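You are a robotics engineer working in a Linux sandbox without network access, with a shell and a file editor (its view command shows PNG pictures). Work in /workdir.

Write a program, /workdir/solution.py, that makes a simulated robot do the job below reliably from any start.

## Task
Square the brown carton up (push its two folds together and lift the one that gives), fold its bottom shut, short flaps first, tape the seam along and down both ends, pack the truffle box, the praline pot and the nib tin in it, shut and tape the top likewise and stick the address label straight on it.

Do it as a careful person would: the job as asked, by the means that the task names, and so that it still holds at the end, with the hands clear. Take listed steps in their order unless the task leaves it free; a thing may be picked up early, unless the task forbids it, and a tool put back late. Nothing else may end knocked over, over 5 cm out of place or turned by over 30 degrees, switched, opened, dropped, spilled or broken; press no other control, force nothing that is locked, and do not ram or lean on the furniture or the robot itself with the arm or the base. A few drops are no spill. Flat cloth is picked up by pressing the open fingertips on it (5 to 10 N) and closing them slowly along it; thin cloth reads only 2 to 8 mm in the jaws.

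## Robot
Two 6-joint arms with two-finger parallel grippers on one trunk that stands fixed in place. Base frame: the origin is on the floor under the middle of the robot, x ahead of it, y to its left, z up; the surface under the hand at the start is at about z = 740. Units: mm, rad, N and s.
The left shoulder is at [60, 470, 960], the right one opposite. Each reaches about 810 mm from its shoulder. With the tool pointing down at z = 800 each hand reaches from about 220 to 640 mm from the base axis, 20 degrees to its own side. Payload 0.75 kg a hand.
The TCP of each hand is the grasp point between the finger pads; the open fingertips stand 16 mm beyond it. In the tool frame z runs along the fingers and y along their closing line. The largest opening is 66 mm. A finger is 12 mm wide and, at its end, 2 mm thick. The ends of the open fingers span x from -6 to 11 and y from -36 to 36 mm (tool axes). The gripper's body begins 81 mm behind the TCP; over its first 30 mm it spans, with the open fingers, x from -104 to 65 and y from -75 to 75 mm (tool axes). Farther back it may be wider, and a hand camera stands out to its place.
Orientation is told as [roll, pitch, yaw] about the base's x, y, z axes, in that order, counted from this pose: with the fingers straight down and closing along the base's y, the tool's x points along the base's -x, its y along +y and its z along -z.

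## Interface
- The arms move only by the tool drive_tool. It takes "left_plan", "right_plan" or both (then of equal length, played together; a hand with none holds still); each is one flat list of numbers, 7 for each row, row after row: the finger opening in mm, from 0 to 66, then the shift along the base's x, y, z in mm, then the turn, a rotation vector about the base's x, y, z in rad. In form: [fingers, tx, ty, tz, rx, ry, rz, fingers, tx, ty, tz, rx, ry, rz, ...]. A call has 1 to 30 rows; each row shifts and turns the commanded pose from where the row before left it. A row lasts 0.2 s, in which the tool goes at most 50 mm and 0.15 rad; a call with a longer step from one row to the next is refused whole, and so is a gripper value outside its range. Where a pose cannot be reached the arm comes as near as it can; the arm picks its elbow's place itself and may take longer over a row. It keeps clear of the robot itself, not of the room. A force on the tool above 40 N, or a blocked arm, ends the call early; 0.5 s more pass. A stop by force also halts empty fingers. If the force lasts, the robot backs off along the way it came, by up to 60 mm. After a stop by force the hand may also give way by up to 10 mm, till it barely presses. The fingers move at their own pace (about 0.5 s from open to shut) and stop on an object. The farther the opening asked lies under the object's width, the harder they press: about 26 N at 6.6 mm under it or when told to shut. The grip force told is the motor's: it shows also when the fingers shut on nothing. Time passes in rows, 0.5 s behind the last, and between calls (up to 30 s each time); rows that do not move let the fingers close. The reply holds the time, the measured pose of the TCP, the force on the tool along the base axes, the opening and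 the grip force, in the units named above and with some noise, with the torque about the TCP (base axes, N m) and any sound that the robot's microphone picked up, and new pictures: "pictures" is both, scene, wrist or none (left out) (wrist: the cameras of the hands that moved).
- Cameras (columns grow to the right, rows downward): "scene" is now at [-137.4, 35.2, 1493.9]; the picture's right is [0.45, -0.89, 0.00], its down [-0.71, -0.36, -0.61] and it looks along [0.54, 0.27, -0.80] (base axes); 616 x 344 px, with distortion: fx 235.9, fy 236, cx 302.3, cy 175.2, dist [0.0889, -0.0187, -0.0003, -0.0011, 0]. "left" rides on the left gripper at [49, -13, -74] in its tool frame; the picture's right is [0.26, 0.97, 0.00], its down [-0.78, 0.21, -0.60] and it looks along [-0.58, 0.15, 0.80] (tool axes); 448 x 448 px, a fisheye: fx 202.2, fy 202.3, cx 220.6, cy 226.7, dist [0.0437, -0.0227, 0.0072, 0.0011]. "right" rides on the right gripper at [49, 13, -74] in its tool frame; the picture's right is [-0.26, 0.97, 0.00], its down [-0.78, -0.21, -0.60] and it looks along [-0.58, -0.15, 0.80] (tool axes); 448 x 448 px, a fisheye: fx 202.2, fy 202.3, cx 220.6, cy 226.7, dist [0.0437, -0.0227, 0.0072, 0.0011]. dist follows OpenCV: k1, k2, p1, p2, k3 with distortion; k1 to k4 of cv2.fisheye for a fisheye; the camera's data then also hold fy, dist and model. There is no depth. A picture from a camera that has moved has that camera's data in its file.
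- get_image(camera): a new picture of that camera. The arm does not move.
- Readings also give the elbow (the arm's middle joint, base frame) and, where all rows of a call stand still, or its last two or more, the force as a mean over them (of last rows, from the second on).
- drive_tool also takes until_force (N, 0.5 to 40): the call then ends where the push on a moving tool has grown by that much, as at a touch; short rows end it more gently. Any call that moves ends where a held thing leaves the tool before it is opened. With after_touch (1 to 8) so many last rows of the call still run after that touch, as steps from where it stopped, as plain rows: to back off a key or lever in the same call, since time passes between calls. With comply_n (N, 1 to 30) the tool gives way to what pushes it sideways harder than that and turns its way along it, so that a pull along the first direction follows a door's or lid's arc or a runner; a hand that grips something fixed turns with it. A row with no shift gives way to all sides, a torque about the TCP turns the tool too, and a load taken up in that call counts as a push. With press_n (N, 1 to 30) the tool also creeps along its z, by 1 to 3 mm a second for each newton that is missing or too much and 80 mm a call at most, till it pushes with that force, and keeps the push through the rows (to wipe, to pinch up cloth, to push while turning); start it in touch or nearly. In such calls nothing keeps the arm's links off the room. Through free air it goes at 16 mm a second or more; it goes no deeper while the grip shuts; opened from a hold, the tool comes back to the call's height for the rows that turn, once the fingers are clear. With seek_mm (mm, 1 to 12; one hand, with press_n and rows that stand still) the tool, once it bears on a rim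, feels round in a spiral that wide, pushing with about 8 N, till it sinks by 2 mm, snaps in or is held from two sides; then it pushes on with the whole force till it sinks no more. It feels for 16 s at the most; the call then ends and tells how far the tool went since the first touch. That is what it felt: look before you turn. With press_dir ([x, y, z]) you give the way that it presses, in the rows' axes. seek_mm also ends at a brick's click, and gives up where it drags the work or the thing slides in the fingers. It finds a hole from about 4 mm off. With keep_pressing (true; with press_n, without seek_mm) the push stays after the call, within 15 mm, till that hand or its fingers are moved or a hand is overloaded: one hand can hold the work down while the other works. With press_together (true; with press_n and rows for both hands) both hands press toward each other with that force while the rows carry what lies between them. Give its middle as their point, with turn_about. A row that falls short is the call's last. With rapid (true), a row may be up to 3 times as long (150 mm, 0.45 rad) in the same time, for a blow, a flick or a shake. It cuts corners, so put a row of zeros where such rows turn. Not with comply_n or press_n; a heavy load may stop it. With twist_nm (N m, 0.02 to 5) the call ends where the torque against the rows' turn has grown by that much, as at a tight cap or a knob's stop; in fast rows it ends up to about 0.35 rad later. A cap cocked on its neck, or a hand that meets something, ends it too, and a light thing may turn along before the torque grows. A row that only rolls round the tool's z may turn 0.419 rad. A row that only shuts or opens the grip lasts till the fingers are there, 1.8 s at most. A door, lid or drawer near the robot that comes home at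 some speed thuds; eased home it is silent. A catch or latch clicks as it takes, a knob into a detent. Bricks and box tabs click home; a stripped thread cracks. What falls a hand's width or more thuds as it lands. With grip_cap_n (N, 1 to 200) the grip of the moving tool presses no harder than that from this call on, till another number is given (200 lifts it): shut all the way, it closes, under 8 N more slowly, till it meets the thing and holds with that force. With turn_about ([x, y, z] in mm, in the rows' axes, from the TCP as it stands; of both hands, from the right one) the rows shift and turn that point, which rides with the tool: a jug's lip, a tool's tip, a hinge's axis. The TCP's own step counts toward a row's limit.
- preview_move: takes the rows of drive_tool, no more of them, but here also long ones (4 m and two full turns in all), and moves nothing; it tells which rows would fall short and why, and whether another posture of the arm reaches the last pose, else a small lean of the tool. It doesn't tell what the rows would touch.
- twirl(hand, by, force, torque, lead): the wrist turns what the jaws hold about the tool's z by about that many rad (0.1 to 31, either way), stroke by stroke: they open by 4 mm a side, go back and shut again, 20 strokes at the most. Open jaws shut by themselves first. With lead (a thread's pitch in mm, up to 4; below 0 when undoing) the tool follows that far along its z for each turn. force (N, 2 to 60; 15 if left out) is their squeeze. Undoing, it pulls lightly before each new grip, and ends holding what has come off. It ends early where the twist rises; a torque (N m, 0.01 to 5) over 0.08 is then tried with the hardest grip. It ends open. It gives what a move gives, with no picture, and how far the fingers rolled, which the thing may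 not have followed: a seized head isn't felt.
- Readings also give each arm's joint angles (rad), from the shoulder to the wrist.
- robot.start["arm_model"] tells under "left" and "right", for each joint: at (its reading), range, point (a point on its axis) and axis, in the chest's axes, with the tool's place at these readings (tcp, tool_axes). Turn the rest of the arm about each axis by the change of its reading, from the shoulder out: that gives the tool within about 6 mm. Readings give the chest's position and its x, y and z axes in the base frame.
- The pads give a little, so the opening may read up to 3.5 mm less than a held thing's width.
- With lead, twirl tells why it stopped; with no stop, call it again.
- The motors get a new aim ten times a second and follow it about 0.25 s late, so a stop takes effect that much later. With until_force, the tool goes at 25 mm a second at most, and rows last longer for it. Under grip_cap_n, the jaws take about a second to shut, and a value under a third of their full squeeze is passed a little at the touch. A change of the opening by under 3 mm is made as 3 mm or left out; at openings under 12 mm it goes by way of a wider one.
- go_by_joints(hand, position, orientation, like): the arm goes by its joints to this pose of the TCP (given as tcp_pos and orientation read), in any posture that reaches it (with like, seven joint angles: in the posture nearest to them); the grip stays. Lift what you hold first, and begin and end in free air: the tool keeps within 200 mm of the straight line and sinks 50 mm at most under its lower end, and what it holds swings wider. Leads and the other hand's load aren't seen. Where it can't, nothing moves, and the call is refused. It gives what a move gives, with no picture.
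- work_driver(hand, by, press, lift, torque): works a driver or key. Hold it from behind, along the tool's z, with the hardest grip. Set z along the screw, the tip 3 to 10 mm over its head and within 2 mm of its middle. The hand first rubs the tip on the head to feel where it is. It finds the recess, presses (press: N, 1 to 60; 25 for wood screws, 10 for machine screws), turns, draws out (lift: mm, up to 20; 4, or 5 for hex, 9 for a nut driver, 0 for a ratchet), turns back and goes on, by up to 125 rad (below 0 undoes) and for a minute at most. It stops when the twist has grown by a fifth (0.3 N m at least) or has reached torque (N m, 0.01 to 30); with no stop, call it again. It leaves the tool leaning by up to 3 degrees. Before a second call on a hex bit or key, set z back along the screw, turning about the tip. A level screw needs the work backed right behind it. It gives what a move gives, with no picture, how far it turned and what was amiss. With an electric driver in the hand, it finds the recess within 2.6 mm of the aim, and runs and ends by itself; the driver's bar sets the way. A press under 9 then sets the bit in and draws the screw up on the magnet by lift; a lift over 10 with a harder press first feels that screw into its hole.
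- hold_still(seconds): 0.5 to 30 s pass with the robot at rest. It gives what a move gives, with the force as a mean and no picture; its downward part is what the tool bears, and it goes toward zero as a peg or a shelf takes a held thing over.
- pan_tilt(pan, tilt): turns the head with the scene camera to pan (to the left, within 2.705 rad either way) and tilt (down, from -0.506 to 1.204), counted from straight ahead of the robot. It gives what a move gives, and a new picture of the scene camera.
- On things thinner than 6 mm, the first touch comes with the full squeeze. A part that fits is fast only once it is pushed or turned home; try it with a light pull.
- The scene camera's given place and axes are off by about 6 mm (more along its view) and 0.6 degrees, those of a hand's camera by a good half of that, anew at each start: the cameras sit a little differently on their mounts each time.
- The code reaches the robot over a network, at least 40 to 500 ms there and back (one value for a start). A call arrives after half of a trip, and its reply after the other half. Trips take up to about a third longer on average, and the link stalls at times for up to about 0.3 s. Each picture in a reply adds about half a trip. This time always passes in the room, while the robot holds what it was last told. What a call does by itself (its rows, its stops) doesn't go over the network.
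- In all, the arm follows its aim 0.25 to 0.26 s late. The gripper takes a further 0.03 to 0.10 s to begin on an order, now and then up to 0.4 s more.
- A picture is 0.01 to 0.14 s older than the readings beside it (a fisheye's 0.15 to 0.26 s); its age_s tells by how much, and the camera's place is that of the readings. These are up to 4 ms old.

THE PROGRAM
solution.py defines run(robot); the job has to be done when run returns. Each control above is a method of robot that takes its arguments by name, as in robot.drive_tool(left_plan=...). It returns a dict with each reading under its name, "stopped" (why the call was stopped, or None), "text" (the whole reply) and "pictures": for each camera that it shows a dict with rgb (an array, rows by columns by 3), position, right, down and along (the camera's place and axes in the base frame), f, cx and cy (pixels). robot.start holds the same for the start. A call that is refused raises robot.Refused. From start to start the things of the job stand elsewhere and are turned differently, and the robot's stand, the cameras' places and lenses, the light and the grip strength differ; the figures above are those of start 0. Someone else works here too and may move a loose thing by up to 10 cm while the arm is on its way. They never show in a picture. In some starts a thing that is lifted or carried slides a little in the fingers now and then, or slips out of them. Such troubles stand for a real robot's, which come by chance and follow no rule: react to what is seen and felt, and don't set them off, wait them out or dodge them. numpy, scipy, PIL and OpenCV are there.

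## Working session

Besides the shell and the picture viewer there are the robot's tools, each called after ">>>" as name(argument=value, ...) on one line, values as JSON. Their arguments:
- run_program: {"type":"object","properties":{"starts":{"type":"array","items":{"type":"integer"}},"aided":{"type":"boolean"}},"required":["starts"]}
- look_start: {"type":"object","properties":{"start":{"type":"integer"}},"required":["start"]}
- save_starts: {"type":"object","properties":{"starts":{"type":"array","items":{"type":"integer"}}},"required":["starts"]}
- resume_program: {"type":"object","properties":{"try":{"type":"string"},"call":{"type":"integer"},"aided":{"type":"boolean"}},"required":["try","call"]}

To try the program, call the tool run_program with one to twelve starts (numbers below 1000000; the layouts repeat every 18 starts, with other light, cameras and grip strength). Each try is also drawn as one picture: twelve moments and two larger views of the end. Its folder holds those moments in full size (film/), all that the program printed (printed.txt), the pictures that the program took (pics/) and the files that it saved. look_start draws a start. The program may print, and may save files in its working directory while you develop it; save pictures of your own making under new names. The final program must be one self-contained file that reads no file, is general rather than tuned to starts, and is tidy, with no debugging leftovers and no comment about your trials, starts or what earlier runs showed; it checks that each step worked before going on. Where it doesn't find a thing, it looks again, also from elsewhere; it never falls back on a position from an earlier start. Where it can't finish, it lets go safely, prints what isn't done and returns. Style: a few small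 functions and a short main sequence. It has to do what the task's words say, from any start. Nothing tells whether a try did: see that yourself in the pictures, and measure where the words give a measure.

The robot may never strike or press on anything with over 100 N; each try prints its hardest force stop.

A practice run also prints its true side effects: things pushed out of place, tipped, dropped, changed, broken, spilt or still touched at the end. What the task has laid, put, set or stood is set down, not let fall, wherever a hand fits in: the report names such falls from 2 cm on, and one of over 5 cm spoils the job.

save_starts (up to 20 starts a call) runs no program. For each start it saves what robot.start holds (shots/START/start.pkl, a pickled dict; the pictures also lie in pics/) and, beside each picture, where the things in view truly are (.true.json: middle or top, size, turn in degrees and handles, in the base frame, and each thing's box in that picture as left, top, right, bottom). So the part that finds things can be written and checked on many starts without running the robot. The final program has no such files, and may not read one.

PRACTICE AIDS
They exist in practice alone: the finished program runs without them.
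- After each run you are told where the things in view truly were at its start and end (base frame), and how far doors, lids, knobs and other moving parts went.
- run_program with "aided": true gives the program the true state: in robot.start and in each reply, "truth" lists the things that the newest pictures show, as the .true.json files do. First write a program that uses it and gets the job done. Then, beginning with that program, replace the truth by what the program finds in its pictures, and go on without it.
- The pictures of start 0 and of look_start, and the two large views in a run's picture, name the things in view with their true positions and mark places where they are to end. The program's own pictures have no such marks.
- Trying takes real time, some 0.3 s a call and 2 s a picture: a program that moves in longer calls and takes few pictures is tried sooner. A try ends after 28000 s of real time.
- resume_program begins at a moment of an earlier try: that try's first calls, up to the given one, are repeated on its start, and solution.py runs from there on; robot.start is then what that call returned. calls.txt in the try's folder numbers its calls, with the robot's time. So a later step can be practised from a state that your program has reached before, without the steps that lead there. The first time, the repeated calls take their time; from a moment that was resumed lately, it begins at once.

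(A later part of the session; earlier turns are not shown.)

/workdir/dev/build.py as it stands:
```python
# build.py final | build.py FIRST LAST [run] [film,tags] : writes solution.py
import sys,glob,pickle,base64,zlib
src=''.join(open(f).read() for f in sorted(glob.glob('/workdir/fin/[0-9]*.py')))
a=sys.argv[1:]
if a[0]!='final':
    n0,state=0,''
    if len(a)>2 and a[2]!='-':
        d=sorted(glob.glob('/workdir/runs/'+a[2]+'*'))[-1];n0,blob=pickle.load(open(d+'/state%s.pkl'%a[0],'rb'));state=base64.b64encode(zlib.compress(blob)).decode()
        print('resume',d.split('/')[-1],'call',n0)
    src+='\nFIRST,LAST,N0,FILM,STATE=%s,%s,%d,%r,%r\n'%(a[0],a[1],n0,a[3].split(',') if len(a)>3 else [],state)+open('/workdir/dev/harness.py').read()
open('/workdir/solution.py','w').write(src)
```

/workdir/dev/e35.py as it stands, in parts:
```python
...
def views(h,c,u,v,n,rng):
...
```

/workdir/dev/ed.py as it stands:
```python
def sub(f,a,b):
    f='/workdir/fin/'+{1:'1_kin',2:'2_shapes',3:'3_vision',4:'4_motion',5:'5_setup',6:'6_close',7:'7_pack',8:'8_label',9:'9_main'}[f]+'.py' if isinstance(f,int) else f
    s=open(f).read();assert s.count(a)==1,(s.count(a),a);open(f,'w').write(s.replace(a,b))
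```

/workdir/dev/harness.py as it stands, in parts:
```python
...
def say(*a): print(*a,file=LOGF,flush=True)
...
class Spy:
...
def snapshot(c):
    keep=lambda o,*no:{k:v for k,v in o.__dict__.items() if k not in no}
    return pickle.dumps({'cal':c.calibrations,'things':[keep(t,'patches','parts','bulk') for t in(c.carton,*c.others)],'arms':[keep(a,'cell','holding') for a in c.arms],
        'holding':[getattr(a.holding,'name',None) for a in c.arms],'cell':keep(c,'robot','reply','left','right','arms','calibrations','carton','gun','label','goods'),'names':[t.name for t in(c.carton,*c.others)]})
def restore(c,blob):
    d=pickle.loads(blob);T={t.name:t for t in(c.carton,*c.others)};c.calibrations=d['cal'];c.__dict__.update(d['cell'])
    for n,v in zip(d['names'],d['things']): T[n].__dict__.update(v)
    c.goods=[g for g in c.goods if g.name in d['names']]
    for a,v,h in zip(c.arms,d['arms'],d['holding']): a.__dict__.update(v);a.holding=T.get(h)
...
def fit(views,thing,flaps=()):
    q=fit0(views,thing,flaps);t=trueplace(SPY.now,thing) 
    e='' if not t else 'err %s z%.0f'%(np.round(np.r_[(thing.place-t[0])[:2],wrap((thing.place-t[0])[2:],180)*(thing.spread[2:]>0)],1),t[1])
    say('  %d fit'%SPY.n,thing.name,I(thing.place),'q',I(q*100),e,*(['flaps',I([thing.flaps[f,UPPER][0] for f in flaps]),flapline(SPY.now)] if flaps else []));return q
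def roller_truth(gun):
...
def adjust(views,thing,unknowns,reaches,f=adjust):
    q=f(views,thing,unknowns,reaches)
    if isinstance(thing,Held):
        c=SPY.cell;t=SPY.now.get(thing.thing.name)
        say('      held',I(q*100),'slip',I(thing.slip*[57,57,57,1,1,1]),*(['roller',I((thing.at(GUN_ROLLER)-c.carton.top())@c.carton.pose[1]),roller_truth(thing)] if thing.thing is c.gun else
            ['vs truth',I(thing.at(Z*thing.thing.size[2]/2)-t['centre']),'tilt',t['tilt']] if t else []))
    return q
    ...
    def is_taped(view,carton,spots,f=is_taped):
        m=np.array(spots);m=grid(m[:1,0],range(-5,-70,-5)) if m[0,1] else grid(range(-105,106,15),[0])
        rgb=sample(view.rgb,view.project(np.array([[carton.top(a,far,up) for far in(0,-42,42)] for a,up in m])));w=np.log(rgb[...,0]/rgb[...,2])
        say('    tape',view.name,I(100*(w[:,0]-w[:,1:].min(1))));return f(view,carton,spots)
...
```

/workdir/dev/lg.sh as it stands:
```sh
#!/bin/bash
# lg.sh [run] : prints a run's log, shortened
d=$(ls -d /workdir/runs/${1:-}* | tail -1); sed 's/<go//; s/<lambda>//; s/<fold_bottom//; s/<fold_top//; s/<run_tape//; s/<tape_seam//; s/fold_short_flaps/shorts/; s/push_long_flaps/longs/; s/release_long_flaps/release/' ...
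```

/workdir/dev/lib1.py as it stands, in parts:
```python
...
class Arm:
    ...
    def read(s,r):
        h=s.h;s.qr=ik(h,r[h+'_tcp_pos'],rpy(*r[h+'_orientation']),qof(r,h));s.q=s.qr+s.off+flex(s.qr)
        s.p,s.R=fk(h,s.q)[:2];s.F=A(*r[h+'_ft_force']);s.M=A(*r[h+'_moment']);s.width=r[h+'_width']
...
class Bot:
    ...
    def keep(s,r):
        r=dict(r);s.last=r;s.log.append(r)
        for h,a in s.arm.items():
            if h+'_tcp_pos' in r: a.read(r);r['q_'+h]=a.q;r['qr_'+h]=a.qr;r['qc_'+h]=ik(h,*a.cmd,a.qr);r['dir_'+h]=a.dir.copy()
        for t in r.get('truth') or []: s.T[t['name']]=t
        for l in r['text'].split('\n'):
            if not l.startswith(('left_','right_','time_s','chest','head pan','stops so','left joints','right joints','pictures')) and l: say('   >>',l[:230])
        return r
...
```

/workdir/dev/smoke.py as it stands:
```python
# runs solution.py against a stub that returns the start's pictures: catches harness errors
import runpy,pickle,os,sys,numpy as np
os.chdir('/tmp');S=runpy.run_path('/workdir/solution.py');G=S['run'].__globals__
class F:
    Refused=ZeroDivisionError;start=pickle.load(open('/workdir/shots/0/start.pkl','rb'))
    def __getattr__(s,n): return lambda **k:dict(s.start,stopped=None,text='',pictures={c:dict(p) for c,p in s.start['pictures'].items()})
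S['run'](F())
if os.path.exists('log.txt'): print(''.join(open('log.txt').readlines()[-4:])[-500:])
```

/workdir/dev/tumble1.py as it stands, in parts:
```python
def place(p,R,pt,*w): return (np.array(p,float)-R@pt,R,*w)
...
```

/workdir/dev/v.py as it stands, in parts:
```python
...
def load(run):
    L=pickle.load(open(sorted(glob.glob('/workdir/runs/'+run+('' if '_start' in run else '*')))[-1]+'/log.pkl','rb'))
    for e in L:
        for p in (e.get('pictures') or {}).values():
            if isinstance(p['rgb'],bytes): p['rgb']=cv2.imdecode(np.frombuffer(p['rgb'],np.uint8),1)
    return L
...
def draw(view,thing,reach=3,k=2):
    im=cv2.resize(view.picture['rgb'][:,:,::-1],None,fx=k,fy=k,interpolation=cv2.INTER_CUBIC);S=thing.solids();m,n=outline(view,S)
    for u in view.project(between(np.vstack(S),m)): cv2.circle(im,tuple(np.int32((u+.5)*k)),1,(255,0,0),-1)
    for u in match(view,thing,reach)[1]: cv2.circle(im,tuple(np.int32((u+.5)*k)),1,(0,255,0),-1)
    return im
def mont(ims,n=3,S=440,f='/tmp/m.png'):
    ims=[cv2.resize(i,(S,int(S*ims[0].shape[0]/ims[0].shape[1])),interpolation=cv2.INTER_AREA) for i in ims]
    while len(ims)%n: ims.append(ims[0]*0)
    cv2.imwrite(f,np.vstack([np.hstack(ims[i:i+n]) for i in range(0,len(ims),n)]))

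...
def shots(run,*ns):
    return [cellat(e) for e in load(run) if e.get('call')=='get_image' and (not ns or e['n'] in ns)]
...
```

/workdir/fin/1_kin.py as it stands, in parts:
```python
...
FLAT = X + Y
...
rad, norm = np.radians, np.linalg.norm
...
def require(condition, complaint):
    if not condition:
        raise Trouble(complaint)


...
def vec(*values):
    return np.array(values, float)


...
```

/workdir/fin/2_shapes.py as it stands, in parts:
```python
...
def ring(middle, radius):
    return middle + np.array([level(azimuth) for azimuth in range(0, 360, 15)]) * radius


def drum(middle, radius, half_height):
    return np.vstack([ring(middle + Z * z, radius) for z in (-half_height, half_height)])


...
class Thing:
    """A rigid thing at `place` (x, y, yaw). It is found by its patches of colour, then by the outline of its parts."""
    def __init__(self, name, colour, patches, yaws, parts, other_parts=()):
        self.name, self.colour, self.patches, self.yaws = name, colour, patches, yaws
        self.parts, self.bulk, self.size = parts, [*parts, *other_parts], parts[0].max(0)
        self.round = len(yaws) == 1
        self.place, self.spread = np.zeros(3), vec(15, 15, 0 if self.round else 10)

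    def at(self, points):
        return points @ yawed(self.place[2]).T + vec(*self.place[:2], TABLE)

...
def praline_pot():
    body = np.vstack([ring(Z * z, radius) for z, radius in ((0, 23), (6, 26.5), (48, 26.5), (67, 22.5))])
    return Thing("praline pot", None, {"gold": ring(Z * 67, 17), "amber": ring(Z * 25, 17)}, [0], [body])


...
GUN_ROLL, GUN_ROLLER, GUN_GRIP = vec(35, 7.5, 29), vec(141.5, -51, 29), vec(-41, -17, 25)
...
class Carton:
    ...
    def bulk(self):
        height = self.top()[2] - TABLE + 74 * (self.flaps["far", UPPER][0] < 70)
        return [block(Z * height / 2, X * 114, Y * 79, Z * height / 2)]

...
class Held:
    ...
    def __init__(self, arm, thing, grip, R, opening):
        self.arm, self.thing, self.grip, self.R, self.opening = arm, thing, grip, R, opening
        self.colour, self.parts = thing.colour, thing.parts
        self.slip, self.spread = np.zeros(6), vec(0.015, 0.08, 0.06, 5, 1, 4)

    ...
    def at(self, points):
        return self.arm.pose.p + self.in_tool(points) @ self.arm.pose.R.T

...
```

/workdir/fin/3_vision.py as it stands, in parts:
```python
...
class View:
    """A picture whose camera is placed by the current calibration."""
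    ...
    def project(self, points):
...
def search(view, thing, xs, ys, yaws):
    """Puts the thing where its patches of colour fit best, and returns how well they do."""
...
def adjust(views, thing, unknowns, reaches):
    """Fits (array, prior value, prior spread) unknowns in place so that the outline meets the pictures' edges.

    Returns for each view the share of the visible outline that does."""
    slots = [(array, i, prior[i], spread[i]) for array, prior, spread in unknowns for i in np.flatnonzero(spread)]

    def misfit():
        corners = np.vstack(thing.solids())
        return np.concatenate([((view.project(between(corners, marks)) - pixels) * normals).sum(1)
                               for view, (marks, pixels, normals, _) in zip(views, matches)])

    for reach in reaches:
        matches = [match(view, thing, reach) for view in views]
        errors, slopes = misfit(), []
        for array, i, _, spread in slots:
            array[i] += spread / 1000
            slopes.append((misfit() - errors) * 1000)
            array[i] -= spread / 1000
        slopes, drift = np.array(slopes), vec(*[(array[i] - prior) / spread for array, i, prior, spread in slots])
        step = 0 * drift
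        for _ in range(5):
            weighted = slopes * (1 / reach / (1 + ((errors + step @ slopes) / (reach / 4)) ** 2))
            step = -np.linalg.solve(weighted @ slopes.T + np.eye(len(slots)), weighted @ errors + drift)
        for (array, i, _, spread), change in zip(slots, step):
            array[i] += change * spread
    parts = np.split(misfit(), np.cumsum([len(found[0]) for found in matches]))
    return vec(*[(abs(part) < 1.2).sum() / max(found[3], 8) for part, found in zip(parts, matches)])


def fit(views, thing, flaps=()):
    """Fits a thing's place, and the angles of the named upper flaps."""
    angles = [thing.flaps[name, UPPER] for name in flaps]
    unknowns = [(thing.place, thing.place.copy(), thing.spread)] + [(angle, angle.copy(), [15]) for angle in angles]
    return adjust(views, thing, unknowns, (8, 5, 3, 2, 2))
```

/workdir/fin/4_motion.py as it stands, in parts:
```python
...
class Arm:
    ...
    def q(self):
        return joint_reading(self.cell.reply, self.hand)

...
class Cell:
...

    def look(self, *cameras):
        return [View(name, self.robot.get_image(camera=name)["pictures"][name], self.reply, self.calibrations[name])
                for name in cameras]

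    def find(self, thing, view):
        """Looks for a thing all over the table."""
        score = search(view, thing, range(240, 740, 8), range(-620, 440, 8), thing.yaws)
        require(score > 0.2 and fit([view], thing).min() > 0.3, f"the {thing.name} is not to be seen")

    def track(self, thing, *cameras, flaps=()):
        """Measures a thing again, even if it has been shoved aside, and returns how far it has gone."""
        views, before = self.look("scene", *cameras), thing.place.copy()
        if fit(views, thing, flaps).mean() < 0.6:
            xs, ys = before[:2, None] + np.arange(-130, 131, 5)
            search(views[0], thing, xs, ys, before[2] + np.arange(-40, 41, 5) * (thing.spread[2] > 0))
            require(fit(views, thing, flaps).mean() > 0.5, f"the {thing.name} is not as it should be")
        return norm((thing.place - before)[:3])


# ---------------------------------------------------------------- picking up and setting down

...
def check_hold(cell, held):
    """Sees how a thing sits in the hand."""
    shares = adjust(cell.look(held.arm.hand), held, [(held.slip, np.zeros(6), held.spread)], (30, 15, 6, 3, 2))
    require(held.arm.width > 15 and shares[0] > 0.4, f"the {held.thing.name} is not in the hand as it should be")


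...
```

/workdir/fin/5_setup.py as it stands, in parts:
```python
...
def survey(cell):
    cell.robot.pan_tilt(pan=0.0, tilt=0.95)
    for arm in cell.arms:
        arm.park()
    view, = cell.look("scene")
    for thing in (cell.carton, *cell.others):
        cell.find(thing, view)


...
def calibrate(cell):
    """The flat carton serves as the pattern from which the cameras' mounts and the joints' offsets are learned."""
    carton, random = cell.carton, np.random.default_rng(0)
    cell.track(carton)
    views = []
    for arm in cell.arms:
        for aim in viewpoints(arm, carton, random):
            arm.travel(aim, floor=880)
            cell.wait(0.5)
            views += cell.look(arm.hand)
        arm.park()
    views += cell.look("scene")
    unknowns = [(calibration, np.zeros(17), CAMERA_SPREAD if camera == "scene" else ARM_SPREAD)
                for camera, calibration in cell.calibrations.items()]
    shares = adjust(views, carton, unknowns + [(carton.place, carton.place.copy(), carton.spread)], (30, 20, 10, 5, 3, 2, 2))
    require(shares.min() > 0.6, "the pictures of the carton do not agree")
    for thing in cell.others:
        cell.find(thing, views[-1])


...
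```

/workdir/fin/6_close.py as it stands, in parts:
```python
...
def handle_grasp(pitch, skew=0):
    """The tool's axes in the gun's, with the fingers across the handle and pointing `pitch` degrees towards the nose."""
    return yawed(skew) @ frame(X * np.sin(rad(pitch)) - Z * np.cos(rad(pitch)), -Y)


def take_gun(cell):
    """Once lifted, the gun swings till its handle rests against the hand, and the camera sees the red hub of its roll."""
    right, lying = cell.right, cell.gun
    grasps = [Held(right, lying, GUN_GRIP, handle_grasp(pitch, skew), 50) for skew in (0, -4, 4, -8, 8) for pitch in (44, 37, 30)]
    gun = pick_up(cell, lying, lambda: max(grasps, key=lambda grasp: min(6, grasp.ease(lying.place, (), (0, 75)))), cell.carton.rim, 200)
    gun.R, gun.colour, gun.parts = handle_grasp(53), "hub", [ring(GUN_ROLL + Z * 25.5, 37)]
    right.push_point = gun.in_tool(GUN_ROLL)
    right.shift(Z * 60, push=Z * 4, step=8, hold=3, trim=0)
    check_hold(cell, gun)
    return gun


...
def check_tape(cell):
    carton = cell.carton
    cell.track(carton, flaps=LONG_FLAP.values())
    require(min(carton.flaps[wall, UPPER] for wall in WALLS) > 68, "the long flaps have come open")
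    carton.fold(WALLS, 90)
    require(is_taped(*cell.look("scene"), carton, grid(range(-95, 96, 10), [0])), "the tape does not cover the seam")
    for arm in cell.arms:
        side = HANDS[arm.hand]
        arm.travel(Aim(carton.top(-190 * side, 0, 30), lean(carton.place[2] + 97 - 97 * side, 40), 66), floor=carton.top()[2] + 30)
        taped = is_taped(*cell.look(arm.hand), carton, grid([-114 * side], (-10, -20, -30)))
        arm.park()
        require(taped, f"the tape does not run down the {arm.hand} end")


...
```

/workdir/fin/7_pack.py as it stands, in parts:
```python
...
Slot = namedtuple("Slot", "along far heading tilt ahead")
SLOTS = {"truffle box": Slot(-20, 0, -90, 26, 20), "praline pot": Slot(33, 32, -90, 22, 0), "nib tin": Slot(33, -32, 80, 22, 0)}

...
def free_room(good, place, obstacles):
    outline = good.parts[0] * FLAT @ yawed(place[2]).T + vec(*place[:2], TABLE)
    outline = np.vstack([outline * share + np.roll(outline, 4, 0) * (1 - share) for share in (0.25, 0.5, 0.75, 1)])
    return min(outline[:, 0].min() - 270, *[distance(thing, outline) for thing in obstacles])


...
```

>>> resume_program(try="069_start0", call=273, aided=true)

```text
start 0: the program ran to its end; ended at 686 s after 48 calls; force stops 0; side effects: none; picture: runs/070_start0/film.png
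truly, at the start (base frame, mm): truffle box middle [578.0, 88.0, 757.0], turned 3.0 degrees; brown carton inside top [438.0, -55.0, 818.0], turned -90.0 degrees; praline pot middle [405.0, 134.0, 773.0], turned 6.0 degrees; nib tin middle [380.0, 346.0, 776.0], turned 5.0 degrees; address label middle [615.0, 200.0, 815.0], turned -90.0 degrees; brown carton left bottom flap middle [398.0, -20.0, 748.0], turned to 0.0 degrees (shut 90.0, open 0.0); brown carton front bottom flap middle [394.0, -55.0, 742.0], turned to 0.0 degrees (shut 90.0, open 0.0); brown carton back bottom flap middle [394.0, -205.0, 751.0], turned to 0.0 degrees (shut 90.0, open 0.0); brown carton left wall middle [480.0, -20.0, 748.0], turned to 2.0 degrees (shut 90.0, open 0.0); brown carton back wall middle [480.0, -205.0, 751.0], turned to 178.0 degrees (shut 90.0, open 0.0); brown carton left top flap middle [562.0, -20.0, 748.0], turned to 0.0 degrees (shut 90.0, open 0.0); brown carton front top flap middle [566.0, -55.0, 742.0], turned to 0.0 degrees (shut 90.0, open 0.0)
truly, at the end (base frame, mm): brown carton middle [449.0, -120.0, 790.0], turned -57.0 degrees; truffle box middle [395.0, -178.0, 763.0], turned 34.0 degrees; praline pot middle [405.0, 134.0, 773.0], turned 6.0 degrees; nib tin middle [380.0, 346.0, 776.0], turned 5.0 degrees; address label middle [615.0, 200.0, 815.0], turned -90.0 degrees; brown carton left top flap middle [325.0, -71.0, 872.0], turned to -0.0 degrees (shut 90.0, open 0.0); brown carton left wall middle [325.0, -71.0, 790.0], turned to 88.0 degrees (shut 90.0, open 0.0); brown carton front top flap middle [449.0, -120.0, 876.0], turned to 0.7 degrees (shut 90.0, open 0.0); label feeder middle [641.0, 200.0, 777.0], turned -90.0 degrees; brown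 carton left bottom flap middle [347.0, -102.0, 746.0], turned to 89.9 degrees (shut 90.0, open 0.0); brown carton right top flap middle [448.0, -258.0, 872.0], turned to -0.0 degrees (shut 90.0, open 0.0); brown carton back top flap middle [323.0, -209.0, 876.0], turned to -0.4 degrees (shut 90.0, open 0.0); brown carton front bottom flap middle [417.0, -141.0, 742.0], turned to 90.0 degrees (shut 90.0, open 0.0); brown carton right wall middle [448.0, -258.0, 790.0], turned to 88.0 degrees (shut 90.0, open 0.0); brown carton back wall middle [324.0, -209.0, 790.0], turned to 92.0 degrees (shut 90.0, open 0.0); red tape gun middle [505.0, -525.0, 769.0], turned 10.0 degrees
truly, parts that move: brown carton left bottom flap turns from 90 (shut) to 0 (open) degrees: 0 at the start, 0 to 90 on the way, 89.9 at the end; brown carton front bottom flap turns from 90 (shut) to 0 (open) degrees: 0 at the start, 0 to 90.2 on the way, 90 at the end; brown carton back bottom flap turns from 90 (shut) to 0 (open) degrees: 0 at the start, 0 to 90.3 on the way, 90.2 at the end; brown carton left wall turns from 90 (shut) to 0 (open) degrees: 2 at the start, 2 to 88 on the way, 88 at the end; brown carton back wall turns from 90 (shut) to 0 (open) degrees: 178 at the start, 92 to 178 on the way, 92 at the end; brown carton left top flap turns from 90 (shut) to 0 (open) degrees: 0 at the start, 0 to 0 on the way, -0 at the end; brown carton front top flap turns from 90 (shut) to 0 (open) degrees: 0 at the start, 0 to 0.9 on the way, 0.7 at the end; brown carton right bottom flap turns from 90 (shut) to 0 (open) degrees: 89.2 at the start, 89.2 to 90 on the way, 89.9 at the end
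abort
```

```bash
cd /workdir && dev/lg.sh | grep -v "^[0-9]* \(set_down\|travel<park\)" | sed 's/<pack_next//' | head -90
```

```text
== step 7 packing the truffle box call 273 cpu 0
  274 fit carton [392,-163,124,87] q [96] err [-0.3 -2.9 -0.  -1. ] z790
  275 fit truffle box [581,87,3] q [100] err [ 3.4 -0.6 -0.3] z757
  276 fit praline pot [407,133,0] q [74] err [ 2.1 -1.2 -0. ] z773
  277 fit nib tin [382,346,0] q [73] err [ 1.7  0.3 -0. ] z776
278 travel<pick_up L[561,86,848] e[1,0,3] F[-7,7,2] w57.5 
  280 fit truffle box [581,83,2] q [61,100] err [ 3.3 -5.2 -0.7] z757
281 pick_up L[559,84,800] e[-1,2,0] F[-6,6,3] w57.5 
282 pick_up L[561,81,772] e[2,-1,2] F[-3,3,3] w57.5 
283 pick_up L[560,80,770] e[1,-2,0] F[-5,6,3] w43.7 
284 lift_clear L[557,84,853] e[-2,2,-7] F[0,1,-5] w43.7 
      held [98] slip [0,-1,1,0,0,1] vs truth [5,-5,-2] tilt 1
286 travel<set_down L[331,43,872] e[2,-3,5] F[3,-8,-4] w43.7 
      held [98] slip [0,-1,1,1,0,1] vs truth [3,-2,-2] tilt 0
  295 fit truffle box [347,41,346] q [102] err [ 1.2 -0.8 -0.2] z757
296 travel<pick_up R[365,41,845] e[-2,5,0] F[-4,-8,2] w57.7 
  298 fit truffle box [348,40,345] q [81,100] err [ 2.1 -1.6 -0.6] z757
299 pick_up R[366,38,800] e[-2,3,0] F[-1,0,1] w57.7 
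300 pick_up R[366,35,770] e[-1,0,0] F[-1,0,2] w57.7 
301 pick_up R[368,35,768] e[1,-1,-2] F[2,7,7] w43.7 
302 lift_clear R[389,34,855] e[2,-2,-5] F[5,9,-4] w43.7 
      held [94] slip [0,0,0,-4,0,-1] vs truth [6,-4,0] tilt 1
  304 fit carton [392,-162,123,87] q [70] err [-0.6 -2.5 -0.5 -1.1] z790
305 travel<set_down R[418,-169,971] e[1,1,6] F[6,5,-1] w43.7 
      held [103] slip [0,0,0,-4,-1,0] vs truth [4,0,-1] tilt 1
== step 8 packing the praline pot call 315 cpu 2
  316 fit carton [386,-168,123,87] q [94] err [-0.1 -3.  -0.  -0.7] z790
  317 fit praline pot [407,133,0] q [74] err [ 2.3 -1.1 -0. ] z773
  318 fit nib tin [382,346,0] q [76] err [ 1.6 -0.1 -0. ] z776
319 travel<pick_up L[409,133,873] e[1,0,1] F[-5,5,0] w65.8 
  321 fit praline pot [411,131,0] q [48,41] err [ 5.7 -3.  -0. ] z773
  321 fit praline pot [411,131,0] q [48,41] err [ 5.6 -3.  -0. ] z773
       ~~~~~~~~~~^^^^^^^^^^^^^^^^^
  File "solution.py", line 666, in track
    require(fit(views, thing, flaps).mean() > 0.5, f"the {thing.name} is not as it should be")
    ~~~~~~~^^^^^^^^^^^^^^^^^^^^^^^^^^^^^^^^^^^^^^^^^^^^^^^^^^^^^^^^^^^^^^^^^^^^^^^^^^^^^^^^^^^
  File "solution.py", line 24, in require
    raise Trouble(complaint)
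<run_path>.Trouble: the praline pot is not as it should be

ABORT s, thing, flaps).mean() > 0.5, f"the {thing.name} is not as it should be")
    ~~~~~~~^^^^^^^^^^^^^^^^^^^^^^^^^^^^^^^^^^^^^^^^^^^^^^^^^^^^^^^^^^^^^^^^^^^^^^^^^^^^^^^^^^^
  File "solution.py", line 24, in require
    raise Trouble(complaint)
<run_path>.Trouble: the praline pot is not as it should be

== end call 321 cpu 3
```

```bash
cd /workdir && dev/lg.sh | sed -n '/^305/,/^315/p' | sed 's/<pack_next//'; cat > /tmp/a.py <<'E'
exec(open('/workdir/dev/v.py').read())
S=shots('070',320,321,306,280);ims=[]
for c,v in S:
    th=c.goods[1] if len(c.goods)>2 else c.goods[0]
    n=[t for t in c.goods if 'pot' in t.name][0]
    if v is S[2][1] or v is S[3][1]:
        fit([x[1] for x in S[2:]],n);im=draw(v,n,2,2 if v.name!='scene' else 8)
        if v.name=='scene': u=np.int32(v.project(n.at(Z*30)[None])[0]*8);im=im[u[1]-300:u[1]+300,u[0]-300:u[0]+300]
        ims.append(im)
    else: ims.append(v.picture['rgb'][:,:,::-1])
mont(ims,2,500)
E
python3 /tmp/a.py
```

```text
305 travel<set_down R[418,-169,971] e[1,1,6] F[6,5,-1] w43.7 
      held [103] slip [0,0,0,-4,-1,0] vs truth [4,0,-1] tilt 1
307 set_down R[417,-171,925] e[1,0,2] F[0,1,3] w43.7 
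308 set_down R[416,-170,872] e[0,1,-1] F[-1,0,3] w43.7 
309 set_down R[417,-173,823] e[1,-2,0] F[0,0,3] w43.7 
310 set_down R[417,-173,798] e[1,-2,-1] F[0,1,2] w43.7 
311 set_down R[416,-171,783] e[0,0,-1] F[1,1,3] w43.7 
312 set_down R[415,-170,777] e[-2,1,0] F[-1,-1,1] w43.7 
313 set_down R[415,-171,777] e[-2,0,-1] F[-1,-2,3] w57.7 
314 set_down R[415,-170,977] e[-2,1,4] F[1,1,-4] w57.7 
315 travel<park R[318,-428,1065] e[-2,2,5] F[5,2,2] w57.7 
```

View /tmp/m.png

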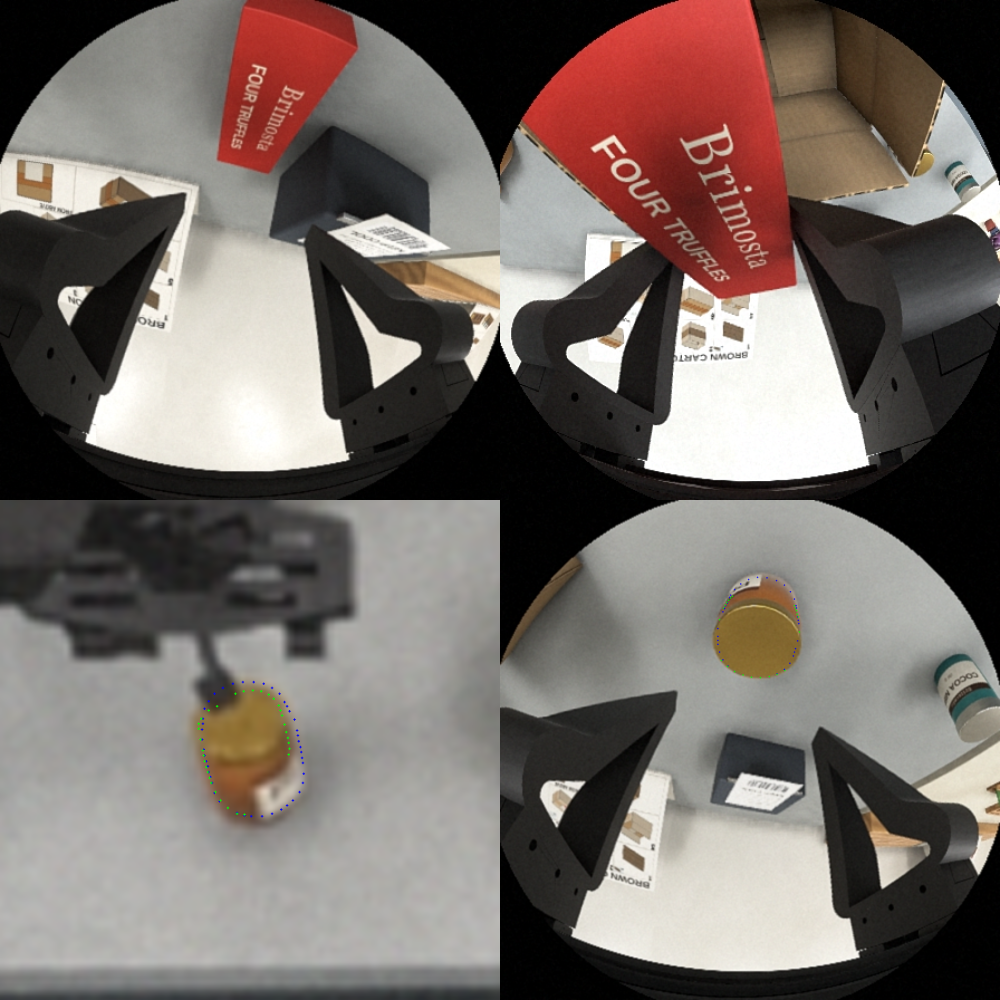

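```bash
cd /workdir && cat > /tmp/a.py <<'E'
exec(open('/workdir/dev/v.py').read())
(c,v),=shots('070',321)
for rl in(23,24,25):
  for rb,r0 in((26,23),(27,24),(27,27)):
    th=praline_pot();th.parts=[np.vstack([ring(Z*z,r) for z,r in((0,r0),(6,rb),(48,rb),(67,rl))])];o=[]
    for d in((0,0),(-5,5),(5,-7)):
        th.place[:2]=vec(409,131)+d;q=adjust([v],th,[(th.place,th.place.copy(),th.spread)],(12,8,5,3,2));o+=[*th.place[:2].round(1),q[0].round(2)]
    print(rl,rb,r0,np.array(o))
E
python3 /tmp/a.py
```

```text
23 26 23 [410.4  130.2    0.48 410.3  130.2    0.52 410.3  130.1    0.52]
23 27 24 [411.   130.4    0.51 410.8  130.5    0.58 410.9  130.5    0.56]
23 27 27 [411.3  130.5    0.47 410.7  130.4    0.55 411.3  130.6    0.47]
24 26 23 [409.3  130.2    0.52 409.3  130.2    0.48 409.3  130.2    0.52]
24 27 24 [410.4  130.5    0.47 410.4  130.5    0.47 410.8  130.5    0.62]
24 27 27 [410.3  130.4    0.61 410.4  130.3    0.51 410.3  130.3    0.61]
25 26 23 [408.   130.3    0.64 408.1  130.4    0.73 408.1  130.3    0.66]
25 27 24 [409.9  130.4    0.69 408.6  130.4    0.62 409.8  130.6    0.62]
25 27 27 [409.9  130.5    0.55 409.9  130.6    0.56 410.   130.5    0.68]
```

```bash
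cd /workdir && cat > /tmp/a.py <<'E'
exec(open('/workdir/dev/v.py').read())
(c,s),(c,v)=shots('070',317,321)
def t(lbl,col,parts):
    th=praline_pot();th.parts=parts;th.colour=col;o=[]
    for vv,d in((v,(0,0)),(v,(5,-7)),(s,(0,0))):
        th.place[:2]=vec(409,131)+d;q=adjust([vv],th,[(th.place,th.place.copy(),th.spread)],(12,8,5,3,2));o+=[*th.place[:2].round(1),q[0].round(2)]
    print(lbl,np.array(o))
for rl in(24,24.5,25,25.5): t('gold %.1f'%rl,'gold',[drum(Z*63,rl,4)])
for rl in(24.5,25.5):
  for rb,r0 in((26,23),(27,24)): t('amber %s'%[rl,rb],'amber',[np.vstack([ring(Z*z,r) for z,r in((0,r0),(6,rb),(48,rb),(67,rl))])])
E
python3 /tmp/a.py
```

```text
gold 24.0 [408.5  129.5    0.57 408.6  129.5    0.57 402.6  132.1    0.96]
gold 24.5 [408.   130.5    0.79 408.   130.4    0.79 402.3  132.     0.96]
gold 25.0 [407.7  130.5    0.79 407.7  130.5    0.79 401.9  131.8    1.  ]
gold 25.5 [406.9  130.4    0.68 406.9  130.4    0.68 401.6  131.6    0.86]
amber [24.5, 26] [408.7  130.6    0.52 408.7  130.6    0.52 405.1  131.9    0.72]
amber [24.5, 27] [414.7  131.3    0.38 414.7  131.3    0.38 406.2  131.1    0.6 ]
amber [25.5, 26] [407.7  130.5    0.61 407.7  130.5    0.61 404.1  131.3    0.7 ]
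amber [25.5, 27] [414.5  130.9    0.4  414.5  130.9    0.4  405.4  130.5    0.54]
```

```bash
cd /workdir && python3 - <<'E'
exec(open('/workdir/dev/ed.py').read())
sub(2,'''    body = np.vstack([ring(Z * z, radius) for z, radius in ((0, 23), (6, 26.5), (48, 26.5), (67, 22.5))])
    return Thing("praline pot", None, {"gold": ring(Z * 67, 17), "amber": ring(Z * 25, 17)}, [0], [body])''',
'''    patches = {"gold": ring(Z * 67, 17), "amber": ring(Z * 25, 17)}
    return Thing("praline pot", "gold", patches, [0], [drum(Z * 63, 24.8, 4)], [drum(Z * 33.5, 27, 33.5)])''')
sub(2,"self.parts, self.bulk, self.size = parts, [*parts, *other_parts], parts[0].max(0)\n        self.round = len(yaws) == 1","self.parts, self.bulk = parts, [*parts, *other_parts]\n        self.size, self.round = self.bulk[-1].max(0), len(yaws) == 1")
sub(7,"good.parts[0] * FLAT","good.bulk[-1] * FLAT")
sub(7,"Slot(-20, 0, -90, 26, 20)","Slot(-20, 0, -90, 28, 28)")
sub(3,"return adjust(views, thing, unknowns, (8, 5, 3, 2, 2))","return adjust([view], thing, unknowns, (8 if view.name == \"scene\" else 12, 5, 3, 2, 2))[0]")
sub(3,"def fit(views, thing, flaps=()):","def fit(view, thing, flaps=()):")
sub(3,"(abs(part) < 1.2).sum()","(abs(part) < 1.5).sum()")
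sub(4,"fit([view], thing).min() > 0.3","fit(view, thing) > 0.3")
s=open('fin/4_motion.py').read()
a=s.index('    def track(');b=s.index('# ---------------------------------------------------------------- picking')
s=s[:a]+'''    def track(self, thing, camera="scene", flaps=()):
        """Measures a thing again, even if it has been shoved aside, and returns how far it has gone."""
        before = thing.place.copy()
        view = self.look(camera)
        if fit(view, thing, flaps) < 0.6:
            view = view if camera == "scene" else self.look("scene")
            xs, ys = before[:2, None] + np.arange(-130, 131, 5)
            search(view, thing, xs, ys, before[2] + np.arange(-40, 41, 5) * (thing.spread[2] > 0))
            require(fit(view, thing, flaps) > 0.5, f"the {thing.name} is not as it should be")
        return norm((thing.place - before)[:3])


'''+s[b:]
s=s.replace('''    def look(self, *cameras):
        return [View(name, self.robot.get_image(camera=name)["pictures"][name], self.reply, self.calibrations[name])
                for name in cameras]''','''    def look(self, camera):
        return View(camera, self.robot.get_image(camera=camera)["pictures"][camera], self.reply, self.calibrations[camera])''')
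s=s.replace('''    shares = adjust(cell.look(held.arm.hand), held, [(held.slip, np.zeros(6), held.spread)], (30, 15, 6, 3, 2))
    require(held.arm.width > 15 and shares[0] > 0.4, f"the {held.thing.name} is not in the hand as it should be")
''','''    share, = adjust([cell.look(held.arm.hand)], held, [(held.slip, np.zeros(6), held.spread)], (30, 15, 6, 3, 2))
    require(held.arm.width > 15 and share > 0.4, f"the {held.thing.name} is not in the hand as it should be")
    held.slip *= (abs(held.slip) > held.slack).any()
''')
open('fin/4_motion.py','w').write(s)
sub(2,"self.slip, self.spread = np.zeros(6), vec(0.015, 0.08, 0.06, 5, 1, 4)","self.slip, self.spread, self.slack = np.zeros(6), vec(0.015, 0.08, 0.06, 5, 1, 4), vec(0.07, 0.07, 0.07, 6, 6, 4)")
sub(6,'gun.R, gun.colour, gun.parts = handle_grasp(53), "hub", [ring(GUN_ROLL + Z * 25.5, 37)]','gun.R, gun.slack, gun.colour, gun.parts = handle_grasp(53), 0, "hub", [ring(GUN_ROLL + Z * 25.5, 37)]')
sub(5,'view, = cell.look("scene")','view = cell.look("scene")')
sub(5,'views += cell.look(arm.hand)','views.append(cell.look(arm.hand))')
sub(5,'views += cell.look("scene")','views.append(cell.look("scene"))')
sub(6,'is_taped(*cell.look("scene")','is_taped(cell.look("scene")')
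sub(6,'is_taped(*cell.look(arm.hand)','is_taped(cell.look(arm.hand)')
sub('dev/harness.py',"say('  %d fit'%SPY.n,thing.name,","say('  %d fit'%SPY.n,views.name[0],thing.name,")
sub('dev/harness.py',"return pickle.dumps({'cal':c.calibrations,'things':[keep(t,'patches','parts','bulk')","return pickle.dumps({'cal':c.calibrations,'things':[keep(t,'patches','parts','bulk','colour','size','round')")
sub('dev/harness.py',"T[n].__dict__.update(v)","T[n].__dict__.update({k:x for k,x in v.items() if k not in('colour','size','round')})")
E
SKIP=7 F=7 L=9 M=6 python3 dev/dry2.py 0 9 15 17 | cut -c1-200; python3 dev/build.py 8 12 070_start0 stick_label,take_label && python3 dev/smoke.py | tail -2
```

```text
0 Rcarton=5(lift_clear:47) 
9 
15 
17 
resume 070_start0 call 315
== end call 316 cpu 1
```

>>> resume_program(try="070_start0", call=315, aided=true)

```text
start 0: the program ran to its end; ended at 922 s after 126 calls; force stops 0; side effects: order box back top is still touched; order box front top is still touched; picture: runs/071_start0/film.png
truly, at the start (base frame, mm): truffle box middle [578.0, 88.0, 757.0], turned 3.0 degrees; brown carton inside top [438.0, -55.0, 818.0], turned -90.0 degrees; praline pot middle [405.0, 134.0, 773.0], turned 6.0 degrees; nib tin middle [380.0, 346.0, 776.0], turned 5.0 degrees; address label middle [615.0, 200.0, 815.0], turned -90.0 degrees; brown carton left bottom flap middle [398.0, -20.0, 748.0], turned to 0.0 degrees (shut 90.0, open 0.0); brown carton front bottom flap middle [394.0, -55.0, 742.0], turned to 0.0 degrees (shut 90.0, open 0.0); brown carton back bottom flap middle [394.0, -205.0, 751.0], turned to 0.0 degrees (shut 90.0, open 0.0); brown carton left wall middle [480.0, -20.0, 748.0], turned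 to 2.0 degrees (shut 90.0, open 0.0); brown carton back wall middle [480.0, -205.0, 751.0], turned to 178.0 degrees (shut 90.0, open 0.0); brown carton left top flap middle [562.0, -20.0, 748.0], turned to 0.0 degrees (shut 90.0, open 0.0); brown carton front top flap middle [566.0, -55.0, 742.0], turned to 0.0 degrees (shut 90.0, open 0.0)
truly, at the end (base frame, mm): brown carton middle [490.0, -103.0, 790.0], turned -66.0 degrees; truffle box middle [430.0, -157.0, 763.0], turned 25.0 degrees; praline pot middle [431.0, -101.0, 780.0], turned -3.0 degrees; nib tin middle [382.0, -124.0, 782.0], turned 138.0 degrees; address label middle [615.0, 200.0, 815.0], turned -90.0 degrees; brown carton back top flap middle [363.0, -167.0, 875.0], turned to 16.6 degrees (shut 90.0, open 0.0); brown carton back wall middle [353.0, -171.0, 790.0], turned to 92.1 degrees (shut 90.0, open 0.0); brown carton front top flap middle [490.0, -103.0, 876.0], turned to -0.0 degrees (shut 90.0, open 0.0); brown carton left top flap middle [391.0, -68.0, 845.0], turned to 73.9 degrees (shut 90.0, open 0.0); brown carton back bottom flap middle [387.0, -156.0, 742.0], turned to 90.0 degrees (shut 90.0, open 0.0); brown carton right top flap middle [451.0, -205.0, 836.0], turned to 86.9 degrees (shut 90.0, open 0.0); brown carton left wall middle [375.0, -36.0, 790.0], turned to 87.9 degrees (shut 90.0, open 0.0); label feeder middle [641.0, 200.0, 777.0], turned -90.0 degrees; red tape gun middle [505.0, -525.0, 769.0], turned 10.0 degrees
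truly, parts that move: brown carton left bottom flap turns from 90 (shut) to 0 (open) degrees: 0 at the start, 0 to 89.9 on the way, 89.7 at the end; brown carton front bottom flap turns from 90 (shut) to 0 (open) degrees: 0 at the start, 0 to 90.1 on the way, 90 at the end; brown carton back bottom flap turns from 90 (shut) to 0 (open) degrees: 0 at the start, 0 to 90.2 on the way, 90 at the end; brown carton left wall turns from 90 (shut) to 0 (open) degrees: 2 at the start, 2 to 88 on the way, 87.9 at the end; brown carton back wall turns from 90 (shut) to 0 (open) degrees: 178 at the start, 92 to 178 on the way, 92.1 at the end; brown carton left top flap turns from 90 (shut) to 0 (open) degrees: 0 at the start, -1.4 to 99.7 on the way, 73.9 at the end; brown carton front top flap turns from 90 (shut) to 0 (open) degrees: 0 at the start, 0 to 1 on the way, -0 at the end; brown carton back top flap turns from 90 (shut) to 0 (open) degrees: 0.5 at the start, -0.4 to 36 on the way, 16.6 at the end
abort
```

```bash
cd /workdir && dev/lg.sh | grep -v "^[0-9]* [a-z_<]* [LR]\[" | sed 's/<pack_next//' | head -90
```

```text
== step 8 packing the praline pot call 315 cpu 0
  316 fit s carton [386,-168,123,87] q 96 err [ 0.  -3.1 -0.1 -0.7] z790
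  317 fit s praline pot [402,131,0] q 100 err [-3.3 -2.5 -0. ] z773
  318 fit s nib tin [381,346,0] q 80 err [ 1.5  0.4 -0. ] z776
  320 fit l praline pot [408,130,0] q 75 err [ 3.  -3.7 -0. ] z773
      held [47] slip [0,-1,0,2,0,-1] vs truth [0,-4,-1] tilt 1
      held [57] slip [0,2,0,0,0,-1] vs truth [0,-3,-1] tilt 0
  335 fit s praline pot [346,80,0] q 100 err [-4.1 -1.9 -0. ] z773
  337 fit r praline pot [352,80,0] q 86 err [ 2.2 -1.9 -0. ] z773
      held [58] slip [0,1,0,2,0,-3] vs truth [1,-3,0] tilt 1
  343 fit s carton [386,-167,123,89] q 81 err [ 0.  -2.2 -0.1  0.7] z790
      held [50] slip [0,3,0,3,0,-1] vs truth [-3,-3,-1] tilt 1
== step 9 packing the nib tin call 354 cpu 2
  355 fit s carton [386,-168,123,87] q 98 err [-0.1 -3.1 -0.1 -0.8] z790
  356 fit s nib tin [382,346,0] q 80 err [ 1.8  0.  -0. ] z776
  358 fit l nib tin [389,345,0] q 54 err [ 8.8 -0.6 -0. ] z776
  359 fit s nib tin [382,346,0] q 78 err [ 2.5  0.3 -0. ] z776
      held [75] slip [1,-1,2,-3,-2,1] vs truth [8,-2,-2] tilt 0
      held [72] slip [1,-1,1,-3,-2,-6] vs truth [4,-1,4] tilt 0
  374 fit s nib tin [327,99,0] q 79 err [ 1.9 -1.4 -0. ] z776
  376 fit r nib tin [330,99,0] q 67 err [ 4.5 -0.5 -0. ] z776
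      held [75] slip [0,-1,1,0,-1,-10] vs truth [4,0,8] tilt 0
  382 fit s carton [386,-167,123,89] q 80 err [-0.1 -2.3 -0.1  0.6] z790
      held [108] slip [1,-1,0,-3,-2,-1] vs truth [-4,-3,-2] tilt 1
== step 10 folding the top call 394 cpu 3
  397 fit s carton [387,-167,123,87] q 94 err [-0.  -2.8 -0.  -0.8] z790
  410 fit s carton [385,-165,123,86] q 89 err [-1.2 -0.9 -0.2 -2. ] z790
  419 fit s carton [380,-160,124,87] q 91 err [-1.4 -2.  -0.  -1.2] z790
  441 fit s carton [422,-140,115,88] q 93 err [ 0.4 -2.3  0.6  0.4] z790
    ~~~~~~~~~~~~~~^^^^^^^^^^^^^^^^^^^^^^^^^^^^^^^^^^^^^^^^^^^^^^^^^^^^^^^^^^^^^^^^^^^^^^^^^
  File "solution.py", line 629, in play
    require(min(margin(q) for q, *_ in track) > 0, f"the {arm.hand} arm cannot reach its aim")
    ~~~~~~~^^^^^^^^^^^^^^^^^^^^^^^^^^^^^^^^^^^^^^^^^^^^^^^^^^^^^^^^^^^^^^^^^^^^^^^^^^^^^^^^^^^
  File "solution.py", line 24, in require
    raise Trouble(complaint)
<run_path>.Trouble: the left arm cannot reach its aim

ABORT (margin(q) for q, *_ in track) > 0, f"the {arm.hand} arm cannot reach its aim")
    ~~~~~~~^^^^^^^^^^^^^^^^^^^^^^^^^^^^^^^^^^^^^^^^^^^^^^^^^^^^^^^^^^^^^^^^^^^^^^^^^^^^^^^^^^^
  File "solution.py", line 24, in require
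    raise Trouble(complaint)
<run_path>.Trouble: the left arm cannot reach its aim

== end call 441 cpu 4
```

```bash
cd /workdir && dev/lg.sh | sed -n '/^== step 10/,/^  441/p' | sed 's/ w[0-9.]* / /g' | cut -c1-110; cat > /tmp/a.py <<'E'
exec(open('/workdir/dev/v.py').read())
L=load('071');S=shots('071',358,376,381,441);ims=[]
for c,v in S[:2]:
    n=c.goods[-1];fit(v,n);ims.append(draw(v,n,2))
ims.append(S[2][1].picture['rgb'][:,:,::-1]);ims.append(S[3][1].picture['rgb'][40:280,190:430,::-1])
mont(ims,2,500)
E
python3 /tmp/a.py
```

```text
== step 10 folding the top call 394 cpu 3
395 travel<come_to L[303,-43,913] e[1,-2,3] F[-2,6,1] 
396 travel<come_to R[471,-292,908] e[0,1,-2] F[-5,0,0] 
  397 fit s carton [387,-167,123,87] q 94 err [-0.  -2.8 -0.  -0.8] z790
398 shorts L[309,-52,903] e[0,0,0] F[-2,7,0] R[463,-283,900] e[-1,0,-3] F[3,0,1] 
399 shorts L[319,-67,902] e[0,0,-1] F[-5,10,1] R[456,-272,904] e[2,-5,1] F[10,0,-3] 
400 shorts L[328,-85,899] e[-4,-2,0] F[-6,11,2] R[448,-261,900] e[6,-10,2] F[11,-3,-2] 
401 shorts L[337,-97,889] e[-4,-2,3] F[-5,9,4] R[435,-243,887] e[3,-3,1] F[4,-5,3] 
402 shorts L[343,-105,875] e[-1,-4,7] F[-5,5,7] R[428,-231,869] e[0,3,0] F[2,-4,5] 
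403 shorts L[347,-104,854] e[3,-3,4] F[-1,-1,6] R[423,-223,852] e[-5,11,3] F[0,-1,8] 
405 shorts L[353,-93,870] e[8,8,-7] F[3,-5,-3] R[423,-230,875] e[-5,4,-2] F[3,1,-3] 
406 shorts L[337,-72,887] e[7,8,-11] F[4,-10,-3] R[437,-252,893] e[-6,2,-5] F[2,1,-4] 
407 shorts L[324,-54,899] e[8,8,-11] F[3,-9,-3] R[451,-270,906] e[-6,2,-4] F[-7,-1,1] 
408 fold_top L[319,-48,908] e[6,10,-12] F[1,0,-5] 
409 travel<come_to R[434,-245,911] e[-4,3,-4] F[-3,-1,1] 
  410 fit s carton [385,-165,123,86] q 89 err [-1.2 -0.9 -0.2 -2. ] z790
411 crease R[435,-242,850] e[-2,3,0] F[1,1,5] 
412 crease R[436,-244,823] e[0,1,0] F[1,2,6] 
413 crease R[435,-244,823] e[1,-2,0] F[-2,-2,3] 
414 crease R[438,-247,822] e[-4,4,-1] F[-7,-2,3] 
416 crease R[435,-243,822] e[0,0,-1] F[3,2,1] 
417 crease R[433,-243,919] e[-2,1,-1] F[1,1,-4] 
418 travel<come_to R[272,-202,911] e[0,-1,0] F[0,-1,1] 
  419 fit s carton [380,-160,124,87] q 91 err [-1.4 -2.  -0.  -1.2] z790
420 fold_top R[280,-190,910] e[0,-1,-1] F[-4,-1,0] 
421 fold_top L[326,-76,877] e[1,3,-2] F[-2,7,2] 
422 fold_top L[330,-84,864] e[0,1,-4] F[-4,8,4] 
423 fold_top L[332,-88,856] e[-1,2,-3] F[-4,11,6] 
424 fold_top L[334,-90,850] e[0,0,-1] F[-2,6,6] 
425 fold_top L[334,-86,848] e[2,2,0] F[5,-8,10] 
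426 longs R[292,-179,909] e[0,1,-1] F[-6,-3,3] 
427 longs R[298,-175,908] e[-1,1,0] F[-8,-5,2] 
428 longs R[305,-170,905] e[0,1,0] F[-10,-6,3] 
429 longs R[311,-166,902] e[-1,1,1] F[-8,-4,5] 
430 longs R[317,-162,898] e[0,2,1] F[-7,-3,5] 
431 fold_top L[319,-70,862] e[2,-3,2] F[3,-8,-4] 
432 fold_top L[286,-20,915] e[2,-3,5] F[4,-7,-4] 
433 longs R[324,-161,892] e[2,-1,1] F[-7,-4,8] 
434 longs R[328,-160,882] e[1,-2,-3] F[-5,-4,2] 
435 longs R[329,-158,875] e[0,-3,-4] F[-5,-3,3] 
436 longs R[331,-156,867] e[-1,-3,-4] F[-4,-4,4] 
437 longs R[332,-154,861] e[-2,-2,-3] F[-5,-4,4] 
438 longs R[332,-152,854] e[-2,-1,-2] F[-5,-3,2] 
439 fold_top R[331,-155,843] e[-3,-4,-9] F[-2,-1,4] 
440 travel<come_to L[440,-49,915] e[0,0,5] F[-10,8,5] 
  441 fit s carton [422,-140,115,88] q 93 err [ 0.4 -2.3  0.6  0.4] z790
```

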